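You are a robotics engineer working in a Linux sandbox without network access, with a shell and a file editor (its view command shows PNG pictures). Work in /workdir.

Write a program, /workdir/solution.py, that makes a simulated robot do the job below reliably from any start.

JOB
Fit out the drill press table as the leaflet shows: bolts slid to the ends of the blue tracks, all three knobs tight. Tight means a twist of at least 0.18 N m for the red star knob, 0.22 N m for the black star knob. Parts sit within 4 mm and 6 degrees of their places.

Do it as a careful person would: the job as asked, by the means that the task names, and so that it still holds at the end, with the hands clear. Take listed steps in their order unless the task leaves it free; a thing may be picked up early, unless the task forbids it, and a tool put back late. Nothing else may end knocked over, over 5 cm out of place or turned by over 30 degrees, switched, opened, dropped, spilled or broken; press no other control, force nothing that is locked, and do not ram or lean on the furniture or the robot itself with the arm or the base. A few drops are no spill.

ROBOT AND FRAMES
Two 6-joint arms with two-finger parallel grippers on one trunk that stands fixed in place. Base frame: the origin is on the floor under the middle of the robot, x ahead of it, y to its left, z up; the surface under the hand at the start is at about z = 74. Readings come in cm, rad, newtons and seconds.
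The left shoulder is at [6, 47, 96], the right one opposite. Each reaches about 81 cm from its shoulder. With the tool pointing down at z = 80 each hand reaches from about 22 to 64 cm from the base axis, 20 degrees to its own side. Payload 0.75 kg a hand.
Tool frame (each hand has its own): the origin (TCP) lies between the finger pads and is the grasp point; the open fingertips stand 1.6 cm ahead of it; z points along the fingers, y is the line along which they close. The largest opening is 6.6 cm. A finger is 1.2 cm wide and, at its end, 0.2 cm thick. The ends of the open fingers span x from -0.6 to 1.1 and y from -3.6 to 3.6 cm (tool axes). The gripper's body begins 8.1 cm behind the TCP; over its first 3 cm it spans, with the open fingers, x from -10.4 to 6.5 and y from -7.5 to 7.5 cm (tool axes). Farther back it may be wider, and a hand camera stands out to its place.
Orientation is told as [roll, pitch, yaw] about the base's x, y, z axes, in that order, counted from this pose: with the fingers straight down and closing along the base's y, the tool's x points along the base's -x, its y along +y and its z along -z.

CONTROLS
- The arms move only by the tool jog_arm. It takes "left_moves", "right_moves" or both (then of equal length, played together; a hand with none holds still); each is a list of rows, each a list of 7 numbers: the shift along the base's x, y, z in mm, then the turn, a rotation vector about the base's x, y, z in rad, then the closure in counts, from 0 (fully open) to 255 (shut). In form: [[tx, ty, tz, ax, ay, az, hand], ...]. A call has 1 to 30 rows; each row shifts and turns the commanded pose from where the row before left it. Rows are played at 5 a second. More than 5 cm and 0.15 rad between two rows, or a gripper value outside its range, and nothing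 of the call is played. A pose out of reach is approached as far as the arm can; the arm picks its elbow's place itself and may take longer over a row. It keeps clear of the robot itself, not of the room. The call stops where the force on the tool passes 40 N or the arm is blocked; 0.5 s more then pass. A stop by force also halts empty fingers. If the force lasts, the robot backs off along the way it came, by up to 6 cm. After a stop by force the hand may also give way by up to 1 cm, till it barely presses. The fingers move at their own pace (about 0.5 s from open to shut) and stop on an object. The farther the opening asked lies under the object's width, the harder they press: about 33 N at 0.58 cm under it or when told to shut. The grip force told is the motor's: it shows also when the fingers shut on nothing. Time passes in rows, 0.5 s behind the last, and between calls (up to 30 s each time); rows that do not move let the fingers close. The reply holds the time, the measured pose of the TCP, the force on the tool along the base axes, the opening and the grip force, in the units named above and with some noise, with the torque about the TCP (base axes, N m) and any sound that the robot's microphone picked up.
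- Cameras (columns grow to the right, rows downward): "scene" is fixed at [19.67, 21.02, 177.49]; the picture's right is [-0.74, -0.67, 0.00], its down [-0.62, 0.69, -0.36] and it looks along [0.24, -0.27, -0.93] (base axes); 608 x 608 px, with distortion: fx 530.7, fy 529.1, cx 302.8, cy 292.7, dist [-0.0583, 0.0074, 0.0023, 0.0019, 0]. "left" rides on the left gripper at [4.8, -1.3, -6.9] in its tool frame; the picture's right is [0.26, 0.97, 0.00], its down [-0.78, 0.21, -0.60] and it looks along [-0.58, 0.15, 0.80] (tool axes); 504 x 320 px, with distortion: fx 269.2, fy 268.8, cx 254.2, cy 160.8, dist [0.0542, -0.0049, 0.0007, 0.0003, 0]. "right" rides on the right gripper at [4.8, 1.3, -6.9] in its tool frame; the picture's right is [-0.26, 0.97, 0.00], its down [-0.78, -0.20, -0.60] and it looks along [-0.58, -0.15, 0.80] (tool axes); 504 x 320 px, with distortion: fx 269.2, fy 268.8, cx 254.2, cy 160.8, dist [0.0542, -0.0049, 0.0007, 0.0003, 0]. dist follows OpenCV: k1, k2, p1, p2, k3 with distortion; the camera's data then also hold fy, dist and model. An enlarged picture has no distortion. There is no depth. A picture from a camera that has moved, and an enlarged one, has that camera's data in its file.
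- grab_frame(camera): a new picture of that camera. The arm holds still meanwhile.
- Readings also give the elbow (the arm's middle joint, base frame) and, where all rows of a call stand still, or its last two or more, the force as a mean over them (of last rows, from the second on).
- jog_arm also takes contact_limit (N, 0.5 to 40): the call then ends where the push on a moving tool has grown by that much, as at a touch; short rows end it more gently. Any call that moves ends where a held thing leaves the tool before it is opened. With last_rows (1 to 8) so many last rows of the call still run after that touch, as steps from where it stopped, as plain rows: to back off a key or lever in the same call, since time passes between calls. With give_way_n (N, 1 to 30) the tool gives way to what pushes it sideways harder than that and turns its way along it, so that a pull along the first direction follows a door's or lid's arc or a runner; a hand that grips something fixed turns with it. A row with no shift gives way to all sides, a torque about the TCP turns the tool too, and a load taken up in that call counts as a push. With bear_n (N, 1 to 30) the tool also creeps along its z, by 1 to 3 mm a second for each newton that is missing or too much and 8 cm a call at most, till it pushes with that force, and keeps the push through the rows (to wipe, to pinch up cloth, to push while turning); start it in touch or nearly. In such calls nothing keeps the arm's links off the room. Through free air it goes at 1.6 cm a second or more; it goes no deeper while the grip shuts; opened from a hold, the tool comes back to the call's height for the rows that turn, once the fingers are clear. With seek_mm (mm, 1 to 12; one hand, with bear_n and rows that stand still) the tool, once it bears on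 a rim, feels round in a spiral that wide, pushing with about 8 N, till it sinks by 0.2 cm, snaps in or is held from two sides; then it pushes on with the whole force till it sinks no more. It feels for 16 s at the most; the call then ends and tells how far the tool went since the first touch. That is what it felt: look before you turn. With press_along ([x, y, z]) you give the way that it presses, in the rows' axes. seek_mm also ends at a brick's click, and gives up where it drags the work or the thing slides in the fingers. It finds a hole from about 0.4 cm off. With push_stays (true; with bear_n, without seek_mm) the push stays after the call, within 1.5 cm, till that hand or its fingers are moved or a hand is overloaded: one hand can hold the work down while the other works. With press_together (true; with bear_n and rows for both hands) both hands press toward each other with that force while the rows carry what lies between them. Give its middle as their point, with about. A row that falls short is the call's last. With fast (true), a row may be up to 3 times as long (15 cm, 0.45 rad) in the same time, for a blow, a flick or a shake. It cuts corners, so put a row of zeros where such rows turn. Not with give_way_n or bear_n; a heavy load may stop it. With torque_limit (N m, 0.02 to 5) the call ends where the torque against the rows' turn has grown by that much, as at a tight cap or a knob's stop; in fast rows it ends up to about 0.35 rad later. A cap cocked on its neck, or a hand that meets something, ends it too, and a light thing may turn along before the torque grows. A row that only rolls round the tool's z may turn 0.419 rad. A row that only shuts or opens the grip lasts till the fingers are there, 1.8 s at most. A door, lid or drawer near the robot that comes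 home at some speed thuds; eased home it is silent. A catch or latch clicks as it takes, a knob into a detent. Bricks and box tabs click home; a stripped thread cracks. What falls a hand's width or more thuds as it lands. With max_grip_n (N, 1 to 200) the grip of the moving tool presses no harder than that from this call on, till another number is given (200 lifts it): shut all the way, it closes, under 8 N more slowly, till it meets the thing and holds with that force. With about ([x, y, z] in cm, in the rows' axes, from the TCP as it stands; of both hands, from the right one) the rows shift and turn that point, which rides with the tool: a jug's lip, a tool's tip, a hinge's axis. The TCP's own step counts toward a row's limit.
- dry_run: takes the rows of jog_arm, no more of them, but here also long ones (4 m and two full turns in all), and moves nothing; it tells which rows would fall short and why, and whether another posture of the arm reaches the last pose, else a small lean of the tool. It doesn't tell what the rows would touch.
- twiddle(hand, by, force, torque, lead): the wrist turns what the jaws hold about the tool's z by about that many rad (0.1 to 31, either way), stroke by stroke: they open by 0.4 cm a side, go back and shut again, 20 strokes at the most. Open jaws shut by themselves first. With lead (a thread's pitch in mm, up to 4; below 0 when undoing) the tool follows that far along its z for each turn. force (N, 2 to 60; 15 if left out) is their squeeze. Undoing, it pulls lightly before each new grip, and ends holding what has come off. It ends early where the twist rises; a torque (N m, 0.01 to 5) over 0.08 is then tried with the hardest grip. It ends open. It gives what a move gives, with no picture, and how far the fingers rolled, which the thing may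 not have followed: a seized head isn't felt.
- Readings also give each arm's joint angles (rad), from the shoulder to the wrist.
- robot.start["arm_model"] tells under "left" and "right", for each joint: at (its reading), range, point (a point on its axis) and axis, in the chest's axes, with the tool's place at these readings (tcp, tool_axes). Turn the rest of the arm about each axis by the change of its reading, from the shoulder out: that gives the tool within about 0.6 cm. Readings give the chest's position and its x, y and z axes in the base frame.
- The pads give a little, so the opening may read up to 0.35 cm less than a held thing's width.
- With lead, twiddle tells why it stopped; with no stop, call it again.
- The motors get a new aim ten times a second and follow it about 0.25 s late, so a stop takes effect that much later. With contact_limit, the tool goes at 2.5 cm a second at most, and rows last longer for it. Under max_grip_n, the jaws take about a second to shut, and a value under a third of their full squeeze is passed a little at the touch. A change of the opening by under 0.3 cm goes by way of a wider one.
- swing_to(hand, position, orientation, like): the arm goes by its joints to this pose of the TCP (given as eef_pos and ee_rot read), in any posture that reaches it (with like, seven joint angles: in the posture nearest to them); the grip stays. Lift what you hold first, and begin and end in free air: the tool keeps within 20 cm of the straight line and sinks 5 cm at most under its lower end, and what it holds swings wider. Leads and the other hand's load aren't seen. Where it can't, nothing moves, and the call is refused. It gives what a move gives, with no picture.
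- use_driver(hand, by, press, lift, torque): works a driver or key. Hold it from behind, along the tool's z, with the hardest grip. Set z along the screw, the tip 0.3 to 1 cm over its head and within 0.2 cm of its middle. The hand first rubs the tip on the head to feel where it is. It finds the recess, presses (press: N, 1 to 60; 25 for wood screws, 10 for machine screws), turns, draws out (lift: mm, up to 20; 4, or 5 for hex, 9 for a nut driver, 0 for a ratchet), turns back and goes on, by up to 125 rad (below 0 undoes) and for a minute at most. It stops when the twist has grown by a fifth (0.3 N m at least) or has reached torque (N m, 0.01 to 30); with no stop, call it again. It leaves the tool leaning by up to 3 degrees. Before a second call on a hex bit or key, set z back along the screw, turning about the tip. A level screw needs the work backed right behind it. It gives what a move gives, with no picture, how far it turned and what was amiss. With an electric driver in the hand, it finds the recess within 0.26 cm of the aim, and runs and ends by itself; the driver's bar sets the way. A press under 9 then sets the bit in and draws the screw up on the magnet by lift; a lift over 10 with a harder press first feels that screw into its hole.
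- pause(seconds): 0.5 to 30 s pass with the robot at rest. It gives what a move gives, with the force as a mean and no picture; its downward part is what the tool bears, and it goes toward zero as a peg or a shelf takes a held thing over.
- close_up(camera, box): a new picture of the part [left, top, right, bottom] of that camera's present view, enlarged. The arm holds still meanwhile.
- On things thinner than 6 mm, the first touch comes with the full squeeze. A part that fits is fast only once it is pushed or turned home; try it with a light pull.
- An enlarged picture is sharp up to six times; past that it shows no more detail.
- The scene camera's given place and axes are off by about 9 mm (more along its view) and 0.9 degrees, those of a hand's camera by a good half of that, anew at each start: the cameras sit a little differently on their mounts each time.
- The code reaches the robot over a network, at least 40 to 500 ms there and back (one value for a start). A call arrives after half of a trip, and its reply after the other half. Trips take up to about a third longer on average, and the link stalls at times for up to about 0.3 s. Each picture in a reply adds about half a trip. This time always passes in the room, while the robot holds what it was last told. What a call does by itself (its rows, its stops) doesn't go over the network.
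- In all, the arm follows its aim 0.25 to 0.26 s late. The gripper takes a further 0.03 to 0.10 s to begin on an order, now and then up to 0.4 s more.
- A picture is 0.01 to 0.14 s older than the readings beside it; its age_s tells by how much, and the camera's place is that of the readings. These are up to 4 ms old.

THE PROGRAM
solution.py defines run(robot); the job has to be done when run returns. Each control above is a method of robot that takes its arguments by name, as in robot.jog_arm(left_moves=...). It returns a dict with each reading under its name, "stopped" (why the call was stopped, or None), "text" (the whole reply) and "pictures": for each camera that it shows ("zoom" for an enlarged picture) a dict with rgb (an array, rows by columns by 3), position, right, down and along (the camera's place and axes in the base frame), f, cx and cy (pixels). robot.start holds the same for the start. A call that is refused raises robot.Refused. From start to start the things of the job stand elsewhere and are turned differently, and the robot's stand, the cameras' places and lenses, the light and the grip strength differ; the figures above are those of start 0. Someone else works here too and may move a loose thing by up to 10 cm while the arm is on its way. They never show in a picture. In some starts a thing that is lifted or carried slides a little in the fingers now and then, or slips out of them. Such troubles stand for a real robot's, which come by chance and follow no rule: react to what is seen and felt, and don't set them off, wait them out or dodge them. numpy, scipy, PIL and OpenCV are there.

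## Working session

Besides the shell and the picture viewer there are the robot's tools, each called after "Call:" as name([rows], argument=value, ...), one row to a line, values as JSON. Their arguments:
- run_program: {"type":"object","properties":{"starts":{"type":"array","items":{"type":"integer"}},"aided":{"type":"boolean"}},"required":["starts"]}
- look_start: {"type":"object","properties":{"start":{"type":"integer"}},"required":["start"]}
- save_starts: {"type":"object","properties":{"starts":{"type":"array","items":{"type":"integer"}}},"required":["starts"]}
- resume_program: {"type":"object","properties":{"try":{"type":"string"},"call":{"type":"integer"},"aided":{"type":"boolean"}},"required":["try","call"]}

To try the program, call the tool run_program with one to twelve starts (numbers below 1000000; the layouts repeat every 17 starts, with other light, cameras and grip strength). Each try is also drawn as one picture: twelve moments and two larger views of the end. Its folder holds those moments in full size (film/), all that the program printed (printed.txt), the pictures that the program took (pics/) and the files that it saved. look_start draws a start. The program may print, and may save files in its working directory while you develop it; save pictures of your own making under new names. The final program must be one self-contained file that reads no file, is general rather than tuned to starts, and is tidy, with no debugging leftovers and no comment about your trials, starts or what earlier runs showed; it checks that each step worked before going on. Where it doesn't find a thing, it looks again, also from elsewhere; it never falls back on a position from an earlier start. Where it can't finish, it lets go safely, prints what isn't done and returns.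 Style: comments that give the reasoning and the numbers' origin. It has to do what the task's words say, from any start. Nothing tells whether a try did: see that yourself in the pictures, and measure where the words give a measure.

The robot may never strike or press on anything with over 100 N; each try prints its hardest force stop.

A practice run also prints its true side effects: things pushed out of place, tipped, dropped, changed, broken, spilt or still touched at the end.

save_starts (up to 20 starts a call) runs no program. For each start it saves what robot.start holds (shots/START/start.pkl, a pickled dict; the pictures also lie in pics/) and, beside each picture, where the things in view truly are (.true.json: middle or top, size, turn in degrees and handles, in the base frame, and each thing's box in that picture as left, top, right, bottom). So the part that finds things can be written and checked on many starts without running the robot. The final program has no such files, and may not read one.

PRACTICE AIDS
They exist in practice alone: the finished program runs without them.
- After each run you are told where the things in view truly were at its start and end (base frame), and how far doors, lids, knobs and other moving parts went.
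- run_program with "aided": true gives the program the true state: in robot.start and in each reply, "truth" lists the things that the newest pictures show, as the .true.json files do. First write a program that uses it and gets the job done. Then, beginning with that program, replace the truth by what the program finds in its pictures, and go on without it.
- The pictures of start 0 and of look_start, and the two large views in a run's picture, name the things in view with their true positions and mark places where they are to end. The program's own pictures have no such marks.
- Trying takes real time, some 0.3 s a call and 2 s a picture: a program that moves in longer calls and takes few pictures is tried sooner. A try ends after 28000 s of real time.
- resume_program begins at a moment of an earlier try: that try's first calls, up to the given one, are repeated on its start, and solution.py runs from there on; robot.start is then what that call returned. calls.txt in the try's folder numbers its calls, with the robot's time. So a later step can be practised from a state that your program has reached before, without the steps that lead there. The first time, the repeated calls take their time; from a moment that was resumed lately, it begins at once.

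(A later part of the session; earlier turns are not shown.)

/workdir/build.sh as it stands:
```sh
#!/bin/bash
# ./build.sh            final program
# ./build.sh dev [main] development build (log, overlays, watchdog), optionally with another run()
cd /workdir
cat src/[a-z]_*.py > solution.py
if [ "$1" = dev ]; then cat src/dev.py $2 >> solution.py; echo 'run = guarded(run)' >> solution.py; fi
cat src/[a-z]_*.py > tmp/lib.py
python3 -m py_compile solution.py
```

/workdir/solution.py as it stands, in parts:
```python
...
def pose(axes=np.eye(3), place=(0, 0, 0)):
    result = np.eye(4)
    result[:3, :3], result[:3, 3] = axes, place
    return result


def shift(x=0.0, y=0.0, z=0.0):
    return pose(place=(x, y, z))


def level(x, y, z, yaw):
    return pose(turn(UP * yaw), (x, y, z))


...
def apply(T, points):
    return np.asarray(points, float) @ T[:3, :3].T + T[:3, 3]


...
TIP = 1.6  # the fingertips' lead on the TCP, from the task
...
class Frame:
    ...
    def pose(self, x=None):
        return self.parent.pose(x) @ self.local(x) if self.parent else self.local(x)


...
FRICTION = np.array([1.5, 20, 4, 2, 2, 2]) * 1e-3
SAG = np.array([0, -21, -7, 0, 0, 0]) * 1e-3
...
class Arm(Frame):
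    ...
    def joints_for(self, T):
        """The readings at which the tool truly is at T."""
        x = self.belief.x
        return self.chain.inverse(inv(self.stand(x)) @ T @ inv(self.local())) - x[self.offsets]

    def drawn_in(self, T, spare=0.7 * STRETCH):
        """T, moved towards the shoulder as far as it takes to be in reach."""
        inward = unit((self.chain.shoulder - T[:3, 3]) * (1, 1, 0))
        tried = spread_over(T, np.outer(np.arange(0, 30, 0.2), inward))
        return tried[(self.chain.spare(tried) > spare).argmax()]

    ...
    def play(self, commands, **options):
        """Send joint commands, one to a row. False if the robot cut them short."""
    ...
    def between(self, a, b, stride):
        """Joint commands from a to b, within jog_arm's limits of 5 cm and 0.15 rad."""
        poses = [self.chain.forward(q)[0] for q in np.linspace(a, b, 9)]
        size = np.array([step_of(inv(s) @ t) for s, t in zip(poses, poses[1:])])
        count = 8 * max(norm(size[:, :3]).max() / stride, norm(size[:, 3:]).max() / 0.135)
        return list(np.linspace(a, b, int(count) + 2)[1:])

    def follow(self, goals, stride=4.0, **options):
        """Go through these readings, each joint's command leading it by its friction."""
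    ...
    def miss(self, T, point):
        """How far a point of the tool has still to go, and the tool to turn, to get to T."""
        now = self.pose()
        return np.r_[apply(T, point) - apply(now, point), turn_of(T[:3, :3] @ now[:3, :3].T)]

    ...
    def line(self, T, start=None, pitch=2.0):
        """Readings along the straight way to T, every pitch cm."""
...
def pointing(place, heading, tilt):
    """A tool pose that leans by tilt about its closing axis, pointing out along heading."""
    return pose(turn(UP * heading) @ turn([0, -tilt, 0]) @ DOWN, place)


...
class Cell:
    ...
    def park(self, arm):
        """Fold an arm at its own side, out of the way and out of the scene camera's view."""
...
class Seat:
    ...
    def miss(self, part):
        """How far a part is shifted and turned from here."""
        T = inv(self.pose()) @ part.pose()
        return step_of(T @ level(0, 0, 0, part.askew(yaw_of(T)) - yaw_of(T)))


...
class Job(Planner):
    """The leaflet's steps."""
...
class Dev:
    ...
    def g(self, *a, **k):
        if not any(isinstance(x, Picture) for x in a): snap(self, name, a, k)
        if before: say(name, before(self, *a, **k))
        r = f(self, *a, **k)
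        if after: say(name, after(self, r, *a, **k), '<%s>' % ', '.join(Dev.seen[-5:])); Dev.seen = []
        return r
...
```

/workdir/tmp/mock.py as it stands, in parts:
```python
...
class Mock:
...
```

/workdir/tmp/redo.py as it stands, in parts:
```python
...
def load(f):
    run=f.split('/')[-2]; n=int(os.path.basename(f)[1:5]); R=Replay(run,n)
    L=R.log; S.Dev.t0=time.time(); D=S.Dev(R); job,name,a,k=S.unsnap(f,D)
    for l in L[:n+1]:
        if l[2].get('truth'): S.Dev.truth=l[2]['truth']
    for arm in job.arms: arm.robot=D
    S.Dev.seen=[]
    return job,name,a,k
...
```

View /workdir/tmp/m.png

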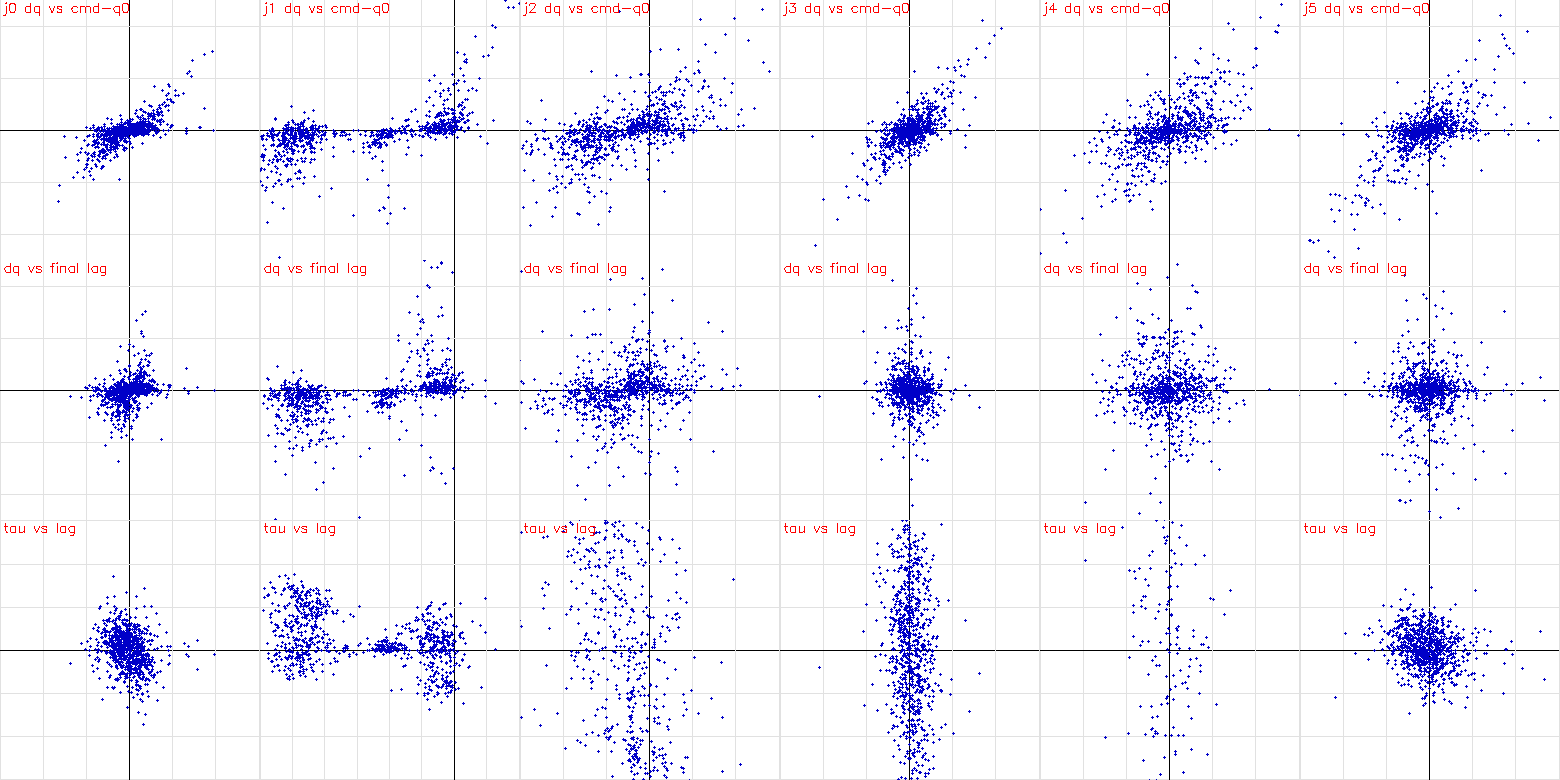

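```bash
cd /workdir; cat > tmp/jseq.py <<'E'
import pickle,numpy as np,sys
D=pickle.load(open('/workdir/tmp/w/jdata.pkl','rb'))
for run,a,b in zip(sys.argv[1::3],sys.argv[2::3],sys.argv[3::3]):
    print(run)
    for d in D:
        if d['run']==run and int(a)<=d['i']<=int(b):
            print(d['i'],d['rows'],' | '.join('%4.0f %4.0f %3.0f'%(1e3*(d['c'][j]-d['c0'][j]),1e3*(d['q'][j]-d['q0'][j]),1e3*(d['c'][j]-d['q'][j])) for j in range(6)))
E
echo "dc dq lag"; python3 tmp/jseq.py 012_start41 495 509 012_start17 239 249 012_start18 352 361
```

```text
dc dq lag
012_start41
495 21  734  733   1 |  300  257  -8 | -840 -818 -21 | -381 -379   6 |  478  472   9 |  667  660  -1
497 4    2    1   2 |   31   35 -12 |   69   42   6 |    5    7   4 |  -93  -79  -5 |  -29  -24  -5
499 2    0    0   2 |    6    3  -9 |   -0    6  -0 |   -6   -5   2 |   -7  -10  -2 |   -0   -4  -2
500 3   -0    0   2 |  -47   -1 -54 |    0    5  -5 |   -0   -1   3 |    9   12  -5 |    7   -3   8
501 2   -6   -2  -3 |   -1   -2 -53 |  -12  -11  -5 |    6    1   9 |   -7   -1 -11 |    4   13  -0
502 2    7    1   3 |   -0    1 -54 |    0   -3  -2 |   -0    7   2 |   -0   -7  -4 |    0   -0   0
503 2    0    3  -1 |    0   -2 -52 |   10    2   6 |   -6  -14  10 |    6    5  -3 |   -8    2 -10
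504 3   -5   -2  -3 |   47    6 -12 |    0    1   5 |    3    6   7 |    0   -2  -0 |   -0  -10  -1
505 3   -2   -3  -2 |  -46    0 -58 |    2   10  -3 |    5    3   9 |   -0   -2   2 |   -0   -2   1
506 2    6    0   5 |   -3   -3 -58 |  -12  -10  -5 |    0    5   4 |   -3    4  -4 |    4   -2   6
507 4    1    2   4 |   57    3  -5 |   15    8   2 |   -2    4  -2 |  -24  -30   2 |   -0   -2   8
508 2   -6    1  -4 |    0   -1  -3 |   -0    7  -5 |    0   -2  -0 |    5   -6  13 |    0    6   2
509 2   -1   -1  -3 |    4    2  -0 |   -8   -4  -9 |   -3    1  -4 |   10   10  12 |  -11  -13   5
012_start17
239 4   -9   -9  -0 |   25   27 -14 |   56   40  12 |   21   21   6 | -101  -94 -12 |  -28  -27  -4
241 2    9    5   3 |    6    3 -11 |    2   11   4 |    0    0   6 |   -9  -19  -3 |   -0   -0  -4
242 3   -8   -0  -4 |  -38    1 -50 |    1    3   2 |   -0    1   5 |   12   11  -2 |    0    0  -4
243 2   -1   -4  -1 |   -0   -1 -49 |  -13    2 -12 |    0    5  -0 |   -8  -10  -0 |   -0   -5   1
244 2    7    4   2 |   -0    0 -49 |    0   -2 -10 |    0   -3   3 |   -0   -1   1 |   -0    4  -3
245 2   -6   -1  -3 |   -1   -2 -49 |   13    6  -3 |   -0   -0   3 |    3   -1   6 |    0   -2  -1
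246 2    0   -1  -2 |   -2   -0 -51 |   -0    1  -4 |   -0    2   1 |    0    1   5 |    0   -2   1
247 2   -0   -0  -2 |   -0   -3 -48 |  -10    2 -15 |    0   -2   3 |   -0    0   5 |   -0    0   1
248 3    5    2   1 |   41    0  -8 |   -2   -0 -18 |    0   -1   4 |    0    2   3 |   -0    4  -3
249 2   -5   -1  -2 |    1    3 -10 |   -2   -7 -12 |    0    2   3 |   -6    1  -4 |   -0   -2  -1
012_start18
352 4    0   -0  -2 |    0   -0 -47 |    0   -0  11 |    0    0  -2 |    0    1 -16 |    0    2   2
353 30   -0    2  -4 |   33   -3 -10 |    0   10   1 |    0    1  -3 |   -1  -10  -6 | 4044 4035  10
354 10   -0   -1  -3 |   10    3  -3 |    0   -5   6 |    0   -2  -1 |   -0    3  -9 | 1213 1219   5
355 4    0    0  -3 |    0    0  -3 |    0   -1   6 |    0   -0  -1 |    0    1  -9 |    0    0   4
356 16    0   -0  -3 |    0    5  -8 |    0   10  -4 |   -0    0  -1 |    0   -7  -3 | -5236 -5223  -9
358 3   -3   -1  -5 |  -48  -13 -43 |   12    8   0 |   11    5   5 |  -12   -7  -8 |  -36  -35  -9
359 3   -0   -1  -5 |   42    0  -1 |  -14   -0 -14 |   -0    1   4 |   -0   -3  -5 |    0   -1  -8
360 4    0   -1  -3 |    0    3  -4 |    0   -4 -10 |    0    6  -2 |    0    0  -5 |    0   -3  -6
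361 30   -0    0  -3 |    2    4  -6 |   10   -6   7 |    0   -2   0 |   -5    2 -12 | 3953 3939   8
```

```bash
cd /workdir; cat > src/exp13.py <<'E'
def run(robot):
    job = Job(robot); out = []
    for a in job.arms: job.park(a)
    arm = job.arms[int(robot.start['left_eef_pos'][0] * 100) % 2]; sg = np.sign(arm.chain.shoulder[1]); g = np.random.default_rng(1)
    SIZE = np.array([10, 20, 20, 25, 25, 25]) * 1e-3; BAND = np.array([4, 22, 10, 7, 8, 8]) * 1e-3; WAY = np.array([1, 1, 1, 1, -1, 1])
    for p, (r, lean) in enumerate(((48, 0), (55.5, 0), (61.5, 0.43))):
        for name in ('B1', 'B2', 'B3', 'B4', 'C', 'D'):
            for rep in range(2):
                h = -sg * (0.75 + 0.1 * g.normal())
                T = arm.drawn_in(pointing(apply(level(*arm.chain.shoulder[:2], 86, h), (r + g.normal() * .5, 0, 0)), h + 0.2 * g.normal() * (lean > 0) + 0.6 * g.normal() * (lean == 0), lean), 2.0)
                goal = arm.joints_for(T)
                arm.follow([arm.joints_for(shift(z=4) @ T)]); arm.follow(arm.line(T), 1.5)
                c = goal + SAG + WAY * FRICTION; mask = np.ones(6)
                if name == 'D':
                    mask = np.array([0, 0, 0, 1, 1, 1]); goal = np.where(mask, goal, arm.q); c = np.where(mask, c, arm.q + SAG)
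                for it in range(5):
                    if name == 'C':
                        d = arm.joints_for(shift(z=1.5) @ T) - goal; back = d + np.sign(d) * 2 * FRICTION * (abs(d) > 2e-3)
                        way = arm.between(arm.command, c + back, 4.5) + arm.between(c + back, c + d, 4.5) + [c + d * .66, c + d * .33, c, c]
                    else:
                        s = SIZE * mask * WAY * (2 if name == 'B3' else 1) * ((1, 1, -1, 1, -1, 1) if name == 'B4' else 1); n = 4 if name == 'B2' else 2
                        back = c - s - np.sign(s) * (BAND + FRICTION)
                        way = arm.between(arm.command, back, 4.5) + [back] + arm.between(back, c - s, 4.5) + [c - s * (1 - k / n) for k in range(1, n + 1)] + [c]
                    arm.play(way); e = (arm.q - goal)
                    out.append((p, name, rep, it, e, arm.miss(T if name != 'D' else arm.pose(q=goal), (0, 0, TIP))[:3], c - arm.q)); c = c - e * mask * (1 if it == 0 else 0.7)
                q0 = arm.q.copy(); P0 = arm.pose(); c = arm.command.copy(); c[1] = q0[1] + (0.012 + (c[1] - q0[1] if name != 'D' else -0.005))
                arm.play(arm.between(arm.command, c, 0.4) + [c]); out.append((p, name, rep, 9, arm.q - q0, -arm.miss(P0, (0, 0, TIP))[:3], c - arm.q))
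    pickle.dump(out, open('ilc.pkl', 'wb'))
E
./build.sh dev src/exp13.py; cat > tmp/mock0.py <<'E'
import sys,os; os.environ['MOCK']='1'; sys.path[:0]=['/workdir','/workdir/tmp']
import solution as S, mock
R=mock.Mock(int(sys.argv[1])); S.run(R); print(R.t,R.calls)
E
cd tmp/w; timeout 200 python3 ../mock0.py 1
```

```text
end; pictures 0 cpu 15 real 15
556.9999999999922 290
```

```bash
cd /workdir; ls; ls runs; wc -l src/*.py; cat src/exp13.py
```

```text
__pycache__
build.sh
pics
resume.sh
runs
shots
solution.py
src
start0
tmp
002_start0
003_start0
004_start7
005_start24
005_start5
005_start7
006_start7
007_start7
008_start1
008_start15
008_start2
008_start7
008_start9
009_start1
009_start5
009_start7
009_start9
010_start1
010_start2
010_start5
010_start7
010_start9
011_start1
012_start17
012_start18
012_start19
012_start22
012_start26
012_start3
012_start4
012_start41
   120 src/a_base.py
   155 src/b_solid.py
   119 src/c_parts.py
   212 src/d_edges.py
   150 src/dev.py
   161 src/e_belief.py
    28 src/exp13.py
    65 src/exp6.py
    22 src/exp7.py
    25 src/exp8.py
    34 src/exp9.py
   297 src/f_arm.py
    79 src/g_search.py
   223 src/h_cell.py
   222 src/i_handle.py
   131 src/j_plan.py
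   304 src/k_job.py
  2347 total
def run(robot):
    job = Job(robot); out = []
    for a in job.arms: job.park(a)
    arm = job.arms[int(robot.start['left_eef_pos'][0] * 100) % 2]; sg = np.sign(arm.chain.shoulder[1]); g = np.random.default_rng(1)
    SIZE = np.array([10, 20, 20, 25, 25, 25]) * 1e-3; BAND = np.array([4, 22, 10, 7, 8, 8]) * 1e-3; WAY = np.array([1, 1, 1, 1, -1, 1])
    for p, (r, lean) in enumerate(((48, 0), (55.5, 0), (61.5, 0.43))):
        for name in ('B1', 'B2', 'B3', 'B4', 'C', 'D'):
            for rep in range(2):
                h = -sg * (0.75 + 0.1 * g.normal())
                T = arm.drawn_in(pointing(apply(level(*arm.chain.shoulder[:2], 86, h), (r + g.normal() * .5, 0, 0)), h + 0.2 * g.normal() * (lean > 0) + 0.6 * g.normal() * (lean == 0), lean), 2.0)
                goal = arm.joints_for(T)
                arm.follow([arm.joints_for(shift(z=4) @ T)]); arm.follow(arm.line(T), 1.5)
                c = goal + SAG + WAY * FRICTION; mask = np.ones(6)
                if name == 'D':
                    mask = np.array([0, 0, 0, 1, 1, 1]); goal = np.where(mask, goal, arm.q); c = np.where(mask, c, arm.q + SAG)
                for it in range(5):
                    if name == 'C':
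                        d = arm.joints_for(shift(z=1.5) @ T) - goal; back = d + np.sign(d) * 2 * FRICTION * (abs(d) > 2e-3)
                        way = arm.between(arm.command, c + back, 4.5) + arm.between(c + back, c + d, 4.5) + [c + d * .66, c + d * .33, c, c]
                    else:
                        s = SIZE * mask * WAY * (2 if name == 'B3' else 1) * ((1, 1, -1, 1, -1, 1) if name == 'B4' else 1); n = 4 if name == 'B2' else 2
                        back = c - s - np.sign(s) * (BAND + FRICTION)
                        way = arm.between(arm.command, back, 4.5) + [back] + arm.between(back, c - s, 4.5) + [c - s * (1 - k / n) for k in range(1, n + 1)] + [c]
                    arm.play(way); e = (arm.q - goal)
                    out.append((p, name, rep, it, e, arm.miss(T if name != 'D' else arm.pose(q=goal), (0, 0, TIP))[:3], c - arm.q)); c = c - e * mask * (1 if it == 0 else 0.7)
                q0 = arm.q.copy(); P0 = arm.pose(); c = arm.command.copy(); c[1] = q0[1] + (0.012 + (c[1] - q0[1] if name != 'D' else -0.005))
                arm.play(arm.between(arm.command, c, 0.4) + [c]); out.append((p, name, rep, 9, arm.q - q0, -arm.miss(P0, (0, 0, TIP))[:3], c - arm.q))
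    pickle.dump(out, open('ilc.pkl', 'wb'))
```

```bash
cd /workdir; cat src/a_base.py src/f_arm.py
```

```text
"""Fit out the drill press table: bolts, insert, fence, washers, knobs, stop block.

The arms are soft and read some degrees off, while the fits leave about a
millimetre. So nothing is placed by the readings alone:
- Every part has a model of solids. Its edges are matched to the pictures, and
  one Kalman filter holds the parts' poses, the joints' offsets and the
  cameras' mounts.
- The joints stick. Fine moves are made in joint space, with the command led
  ahead by the friction that each joint has just shown.
- The table is first slid to a place where the hands reach all of its seats.

Lengths are in cm and angles in rad. A pose is a 4 x 4 matrix.
"""
import functools
import itertools

import cv2
import numpy as np
from scipy import ndimage
from scipy.spatial import ConvexHull, cKDTree
from scipy.spatial.transform import Rotation

BENCH = 74.0  # height of the bench top, from the task
UP = np.array([0.0, 0.0, 1.0])
DOWN = np.diag([-1.0, 1.0, -1.0])  # the tool's axes at zero roll, pitch and yaw


class Failed(Exception):
    """A step did not work; the message says what was found."""


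class Lost(Failed):
    """A thing is not where it was thought to be."""

    def __init__(self, thing):
        super().__init__(f"the {thing.name} is not where it was")
        self.thing = thing


# ---------------------------------------------------------------- poses

def norm(v):
    return np.linalg.norm(v, axis=-1)


def unit(v):
    return np.asarray(v, float) / (norm(v)[..., None] + 1e-12)


def wrap(angle, period=2 * np.pi):
    return (angle + period / 2) % period - period / 2


def turn(vector):
    return cv2.Rodrigues(np.asarray(vector, float))[0]


def turn_of(matrix):
    return Rotation.from_matrix(matrix).as_rotvec()


def pose(axes=np.eye(3), place=(0, 0, 0)):
    result = np.eye(4)
    result[:3, :3], result[:3, 3] = axes, place
    return result


def shift(x=0.0, y=0.0, z=0.0):
    return pose(place=(x, y, z))


def level(x, y, z, yaw):
    return pose(turn(UP * yaw), (x, y, z))


def spread_over(T, shifts):
    """Copies of a pose, moved in the room by each of the shifts."""
    result = np.tile(T, (len(shifts), 1, 1))
    result[:, :3, 3] += shifts
    return result


def grid(xs, ys):
    """Level points, one for each pair of an x and a y."""
    return np.stack(np.meshgrid(xs, ys, [0.0], indexing="ij"), -1)[:, :, 0]


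def inset(points, outline):
    """How far each point lies inside a convex outline that runs counterclockwise."""
    inward = unit(np.cross(UP, np.roll(outline, -1, 0) - outline))
    return (points @ inward.T - (outline * inward).sum(1)).min(-1)


def yaw_of(T):
    return np.arctan2(T[1, 0], T[0, 0])


def inv(T):
    return pose(T[:3, :3].T, -T[:3, :3].T @ T[:3, 3])


def apply(T, points):
    return np.asarray(points, float) @ T[:3, :3].T + T[:3, 3]


def step(six):
    """The small motion (shift, rotation vector) as a pose."""
    return pose(turn(six[3:]), six[:3])


def step_of(T):
    return np.r_[T[:3, 3], turn_of(T[:3, :3])]


def squared(columns):
    """The rotation nearest to three rounded axes."""
    u, _, v = np.linalg.svd(np.array(columns, float).T)
    return u @ v


# ---------------------------------------------------------------- arms

JOINTS = [0, 1, 3, 4, 5, 6]  # the readings' third joint is a fixed one
TICK = 2 * np.pi / 4096  # the step in which the joint readings change
OPENING = 6.6
# How far a joint's command must lead before the joint follows, and how far
# gravity offsets that band, as measured in small steps back and forth.
FRICTION = np.array([1.5, 20, 4, 2, 2, 2]) * 1e-3
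SAG = np.array([0, -21, -7, 0, 0, 0]) * 1e-3
# The wrist stays this far inside its full reach. At half of that, the elbow's
# friction alone reads as the 40 N that stop the arm.
STRETCH = 1.4


class Chain:
    """The arm's nominal kinematics, from the model that the robot gives."""

    def __init__(self, model, chest):
        self.at = np.array(model["at"])[JOINTS]
        self.points = apply(chest, np.array(model["point"])[JOINTS])
        self.axes = unit(np.array(model["axis"])[JOINTS] @ chest[:3, :3].T)
        self.tool = chest @ pose(squared(model["tool_axes"]), model["tcp"])
        self.shoulder, elbow, wrist = self.points[[1, 2, 4]]
        self.upper, self.fore = norm(elbow - self.shoulder), norm(wrist - elbow)
        self.hand = norm(self.tool[:3, 3] - wrist)
        self.zero = self.at[:3] - self.reach_out(wrist)
        self.fore_sign = np.sign(self.axes[3] @ (wrist - elbow))

    def forward(self, q):
        """The tool's pose, and its Jacobian in the base's axes."""
        T, axes, points = np.eye(4), np.zeros((6, 3)), np.zeros((6, 3))
        for i, (axis, point) in enumerate(zip(self.axes, self.points)):
            axes[i], points[i] = T[:3, :3] @ axis, apply(T, point)
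            R = turn(axis * (q[i] - self.at[i]))
            T = T @ pose(R, point - R @ point)
        T = T @ self.tool
        return T, np.c_[np.cross(axes, T[:3, 3] - points), axes].T

    def reach_out(self, wrist):
        """Waist, shoulder and elbow for a wrist point, by the law of cosines."""
        d = wrist - self.shoulder
        out, far = norm(d[:2]), norm(d)
        upper = np.arctan2(d[2], out) + np.arccos(np.clip(
            (self.upper ** 2 + far ** 2 - self.fore ** 2) / (2 * self.upper * far), -1, 1))
        fore = np.arctan2(d[2] - self.upper * np.sin(upper), out - self.upper * np.cos(upper))
        return np.array([np.arctan2(d[1], d[0]) * self.axes[0, 2], -upper, upper - fore])

    def spare(self, T):
        """How much farther out the wrist could go, for each of the tool poses T."""
        wrist = T[..., :3, 3] - self.hand * T[..., :3, 2]
        return self.upper + self.fore - norm(wrist - self.shoulder)

    def strain(self, T, margin=0.0):
        """A cost for each tool pose: for lean, stretch and twist; endless where out of reach."""
        along, spare = T[..., :3, 2], self.spare(T)
        out = T[..., :3, 3] - self.hand * along - self.shoulder
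        far, out = norm(out), unit(out)
        side = unit(np.cross(UP, out))
        drop = np.arccos(np.clip((self.fore ** 2 + far ** 2 - self.upper ** 2)
                                 / (2 * self.fore * far), -1, 1))[..., None]
        fore = out * np.cos(drop) - np.cross(out, side) * np.sin(drop)
        bend = np.arccos(np.clip((fore * along).sum(-1), -1, 1))
        roll = np.arctan2((along * side).sum(-1), (along * np.cross(side, fore)).sum(-1))
        # The cosine of the last joint's angle: 1 with the camera on the shoulder's side.
        facing = (T[..., :3, 1] * unit(np.cross(fore, along))).sum(-1)
        cost = (6 * (1 + along[..., 2]) + 0.12 * np.maximum(0, 3 + margin - spare)
                + 0.1 * (1 - facing) ** 2 + 0.1 * roll ** 2 + np.maximum(0, 0.7 - bend))
        # The wrist is singular with the tool along the forearm; the rest are the joints' ends.
        return np.where((spare > STRETCH + margin) & (far > 20) & (bend > 0.35) & (bend < 2.0)
                        & (abs(roll) < 1.8) & (facing > 0.03 * margin - 0.965), cost, np.inf)

    def inverse(self, T):
        along = T[:3, 2]
        q = np.r_[self.zero + self.reach_out(T[:3, 3] - self.hand * along), 0, 0, 0]
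        fore, pitch = self.forward(q)[1][3:, 3:5].T
        fore = fore * self.fore_sign
        q[3] = self.fore_sign * np.arctan2(along @ pitch, along @ np.cross(pitch, fore))
        q[4] = np.arccos(along @ fore)
        now, J = self.forward(q)
        q[5] = turn_of(T[:3, :3] @ now[:3, :3].T) @ J[3:, 5]
        for _ in range(2):  # Newton steps take out the rounding in the model
            now, J = self.forward(q)
            miss = np.r_[T[:3, 3] - now[:3, 3], turn_of(T[:3, :3] @ now[:3, :3].T)]
            q += np.clip(np.linalg.lstsq(J, miss, rcond=None)[0], -0.05, 0.05)
        return q


class Arm(Frame):
    """One arm. As a frame it is the tool's true pose: the readings, corrected."""

    # What the offsets leave unexplained; it changes over some 10 cm of travel.
    UNEXPLAINED = np.array([0.05, 0.05, 0.04, 0.0015, 0.0015, 0.0015])

    def __init__(self, robot, belief, side):
        super().__init__(belief, spread=self.UNEXPLAINED)
        self.robot, self.side, start = robot, side, robot.start
        self.chain = Chain(start["arm_model"][side],
                           pose(squared(start["chest axes"]), start["chest position"]))
        # The task's "some millimetres and 2 to 6 degrees" lie mostly in the wrist.
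        self.offsets = belief.add([0.015, 0.012, 0.015, 0.05, 0.05, 0.05])
        self.footing = belief.add([0.2, 0.2, 0.2, 0.004, 0.004, 0.0])
        self.q = np.array(start[side + "_joint angles"])[JOINTS]
        self.held, self.closure, self.parked = None, 0, None  # None: it has not yet moved
        self.jaws = Thing(belief, "fingers", jaws_shape(OPENING))
        self.jaws.put(np.eye(4), np.zeros(6), self)
        self.note(start)
        self.command, self.adrift = self.q, False  # adrift: the command is only roughly known
        self.lead = SAG + np.array([-FRICTION, FRICTION])  # when going back, forth
        self.way = np.zeros(6)
        self.view = Picture(start["pictures"][side], None)
        self.mount = inv(self.chain.forward(self.q)[0]) @ self.view.read
        self.camera = Frame(belief, self.mount, [0.38, 0.3, 0.6, 0.005, 0.005, 0.005], self)

    # ---- where it is

    def slots(self):
        return np.r_[self.own, self.offsets, self.footing]

    def stand(self, x):
        return shift(*self.chain.shoulder) @ step(x[self.footing]) @ shift(*-self.chain.shoulder)

    def pose(self, x=None, q=None):
        x, q = self.belief.x if x is None else x, self.q if q is None else q
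        return self.stand(x) @ self.chain.forward(q + x[self.offsets])[0] @ self.local(x)

    def joints_for(self, T):
        """The readings at which the tool truly is at T."""
        x = self.belief.x
        return self.chain.inverse(inv(self.stand(x)) @ T @ inv(self.local())) - x[self.offsets]

    def drawn_in(self, T, spare=0.7 * STRETCH):
        """T, moved towards the shoulder as far as it takes to be in reach."""
        inward = unit((self.chain.shoulder - T[:3, 3]) * (1, 1, 0))
        tried = spread_over(T, np.outer(np.arange(0, 30, 0.2), inward))
        return tried[(self.chain.spare(tried) > spare).argmax()]

    def moved_to(self, read):
        q = self.chain.inverse(read)
        change, self.q = abs(q - self.q), q
        kept = np.exp(-(change @ [6, 6, 3, 2, 2, 2]))
        T, J = self.chain.forward(q)
        J = np.r_[T[:3, :3].T @ J[:3], T[:3, :3].T @ J[3:]]
        rounding = J * np.where(change > TICK / 2, TICK / 3, TICK / 8)
        self.belief.fade(self.own, kept, (1 - kept ** 2) * np.diag(self.UNEXPLAINED ** 2)
                         + rounding @ rounding.T)

    def note(self, reply):
        self.reply, self.gap = reply, reply[self.side + "_finger_gap"]
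        self.moved_to(pose(Rotation.from_euler("xyz", reply[self.side + "_ee_rot"]).as_matrix()
                           @ DOWN, reply[self.side + "_eef_pos"]))
        self.jaws.shape = jaws_shape(round(self.gap, 2))

    def picture(self, point=None, size=None):
        """A new picture; with a point, an enlargement of size cm around it."""
        if point is None:
            data = self.robot.grab_frame(camera=self.side)["pictures"][self.side]
        else:
            data = enlarge(self.robot, self.side, self.view,
                           apply(inv(self.camera.pose()), point), size)
        picture = Picture(data, self.camera)
        self.moved_to(picture.read @ inv(self.mount))
        picture.cover([self.jaws])
        return picture

    # ---- how it moves

    def play(self, commands, **options):
        """Send joint commands, one to a row. False if the robot cut them short."""
        poses = [self.chain.forward(q)[0] for q in [self.command, *commands]]
        rows = [[*(10 * (b[:3, 3] - a[:3, 3])).tolist(),
                 *turn_of(b[:3, :3] @ a[:3, :3].T).tolist(), self.closure]
                for a, b in zip(poses, poses[1:])]
        for i in range(0, len(rows), 30):
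            self.note(self.robot.jog_arm(**{self.side + "_moves": rows[i:i + 30]}, **options))
            stopped, self.command = self.reply["stopped"], commands[:i + 30][-1]
            if stopped:  # the robot then takes a pose near the one it reads as its command
                self.command, self.way, self.adrift = self.q, np.zeros(6), True
            if self.held and self.gap < 0.3 * self.held.width:
                part, self.held = self.held, None
                part.put(part.pose(), np.zeros(6))
                raise Lost(part)
            if stopped:
                return False
        return True

    def swing(self, q):
        """Go to these readings by the robot's own way, which also sets its command anew."""
        T = self.chain.forward(q)[0]
        self.note(self.robot.swing_to(
            hand=self.side, position=T[:3, 3].tolist(), like=np.insert(q, 2, 0).tolist(),
            orientation=Rotation.from_matrix(T[:3, :3] @ DOWN).as_euler("xyz").tolist()))
        self.adrift = bool(self.reply["stopped"])
        self.command, self.way = self.q if self.adrift else q, np.zeros(6)

    def between(self, a, b, stride):
        """Joint commands from a to b, within jog_arm's limits of 5 cm and 0.15 rad."""
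        poses = [self.chain.forward(q)[0] for q in np.linspace(a, b, 9)]
        size = np.array([step_of(inv(s) @ t) for s, t in zip(poses, poses[1:])])
        count = 8 * max(norm(size[:, :3]).max() / stride, norm(size[:, 3:]).max() / 0.135)
        return list(np.linspace(a, b, int(count) + 2)[1:])

    def follow(self, goals, stride=4.0, **options):
        """Go through these readings, each joint's command leading it by its friction."""
        commands, here, lead = [self.command], self.q, self.command - self.q
        for goal in goals:
            self.way = np.sign(goal - here) * (abs(goal - here) > 0.5 * TICK)
            before, lead = lead, np.choose(self.way.astype(int) + 1,
                                           [self.lead[0], lead, self.lead[1]])
            if abs(lead - before).max() > 0.015 and abs(goal - here).max() < 0.2:
                commands += self.between(commands[-1], here + lead, 4.5)  # take up the slack
            commands += self.between(commands[-1], goal + lead, stride)
            here = goal
        return self.play(commands[1:] + commands[-1:], **options)  # and a row to come to rest

    def learn(self):
        """Draw the lead of the joints that were to move towards the lag that they show."""
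        lag = np.clip(self.command - self.q, SAG - FRICTION - 0.03, SAG + FRICTION + 0.03)
        for joint in np.flatnonzero(self.way):
            side = int(self.way[joint] > 0)
            change = lag[joint] - self.lead[side, joint]
            self.lead[side, joint] += 0.6 * change
            self.lead[1 - side, joint] += 0.2 * change
        self.lead = 0.97 * self.lead + 0.03 * (SAG + np.array([-FRICTION, FRICTION]))

    def miss(self, T, point):
        """How far a point of the tool has still to go, and the tool to turn, to get to T."""
        now = self.pose()
        return np.r_[apply(T, point) - apply(now, point), turn_of(T[:3, :3] @ now[:3, :3].T)]

    def settle(self, T, point=(0, 0, TIP), tolerance=0.1, tries=10):
        """Bring a point of the tool to its place at T, by the readings.

        The joints move in jumps of up to a millimetre and a half. So those that
        are nearly right stay, and the others make up for them. The tolerance is
        one length, or one for each axis of the room.
        """
        allowed = np.r_[np.broadcast_to(tolerance, 3), [0.008 + 0.05 * np.min(tolerance)] * 3]
        for _ in range(tries):
            miss = self.miss(T, point)
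            if (abs(miss) < allowed).all():
                break
            change = self.joints_for(T) - self.q
            if norm(miss[:3]) < 0.5:
                now, J = self.chain.forward(self.q + self.belief.x[self.offsets])
                J[:3] += np.cross(J[3:].T, now[:3, :3] @ point).T
                A, moving = J / allowed[:, None], np.ones(6, bool)
                for _ in range(3):
                    B = A * moving
                    change = np.linalg.solve(B.T @ B + 2e3 * np.eye(6), B.T @ (miss / allowed))
                    moving &= abs(change) > TICK * np.array([0.5, 0.5, 0.8, 1.5, 1, 2])
                change *= moving
            if not change.any() or not self.follow([self.q + change], 1.5):
                break
            self.learn()
        return bool((abs(self.miss(T, point)) < allowed).all())

    def line(self, T, start=None, pitch=2.0):
        """Readings along the straight way to T, every pitch cm."""
        start = self.pose() if start is None else start
        move, swing = T[:3, 3] - start[:3, 3], turn_of(T[:3, :3] @ start[:3, :3].T)
        count = int(max(norm(move) / pitch, norm(swing) / 0.1)) + 1
        return [self.joints_for(self.drawn_in(
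                    pose(turn(swing * s) @ start[:3, :3], start[:3, 3] + move * s)))
                for s in np.arange(1, count + 1) / count]

    def roll(self, by, pace=0.4):
        """Turn the last joint alone, by pace rad to a row, and stand still for two rows."""
        share = np.r_[np.linspace(0, 1, int(abs(by) / pace) + 2)[1:], 1, 1]
        return self.play(list(self.command + np.outer(share, by * np.eye(6)[5])))

    def twist(self):
        """The torque against a clockwise turn of the fingers, as the motors tell it."""
        return -np.dot(self.reply[self.side + "_torque"], self.pose()[:3, 2])

    def sees(self, T, point):
        """Whether a point would show well inside the picture with the tool at T."""
        return self.view.shows(self.view.project(apply(inv(T @ self.camera.local()), point)), 50)

    def grip(self, gap, force=200):
        """Open or shut to this gap; the fingers stop on what is between them."""
        self.closure = float(np.clip(255 * (1 - gap / OPENING), 0, 255))
        self.play([self.command] * 4, max_grip_n=force)


def pointing(place, heading, tilt):
    """A tool pose that leans by tilt about its closing axis, pointing out along heading."""
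    return pose(turn(UP * heading) @ turn([0, -tilt, 0]) @ DOWN, place)


def enlarge(robot, name, view, point, size):
    """A close-up, size cm high, of a point in the camera's axes; sharp up to six times."""
    half = view.size / 2 * np.clip(size * view.f[1] / point[2] / view.size[1], 1 / 6, 1)
    middle = np.clip(view.project(point), half, view.size - half)
    box = np.rint(np.r_[middle - half, middle + half]).astype(int).tolist()
    return robot.close_up(camera=name, box=box)["pictures"]["zoom"]
```

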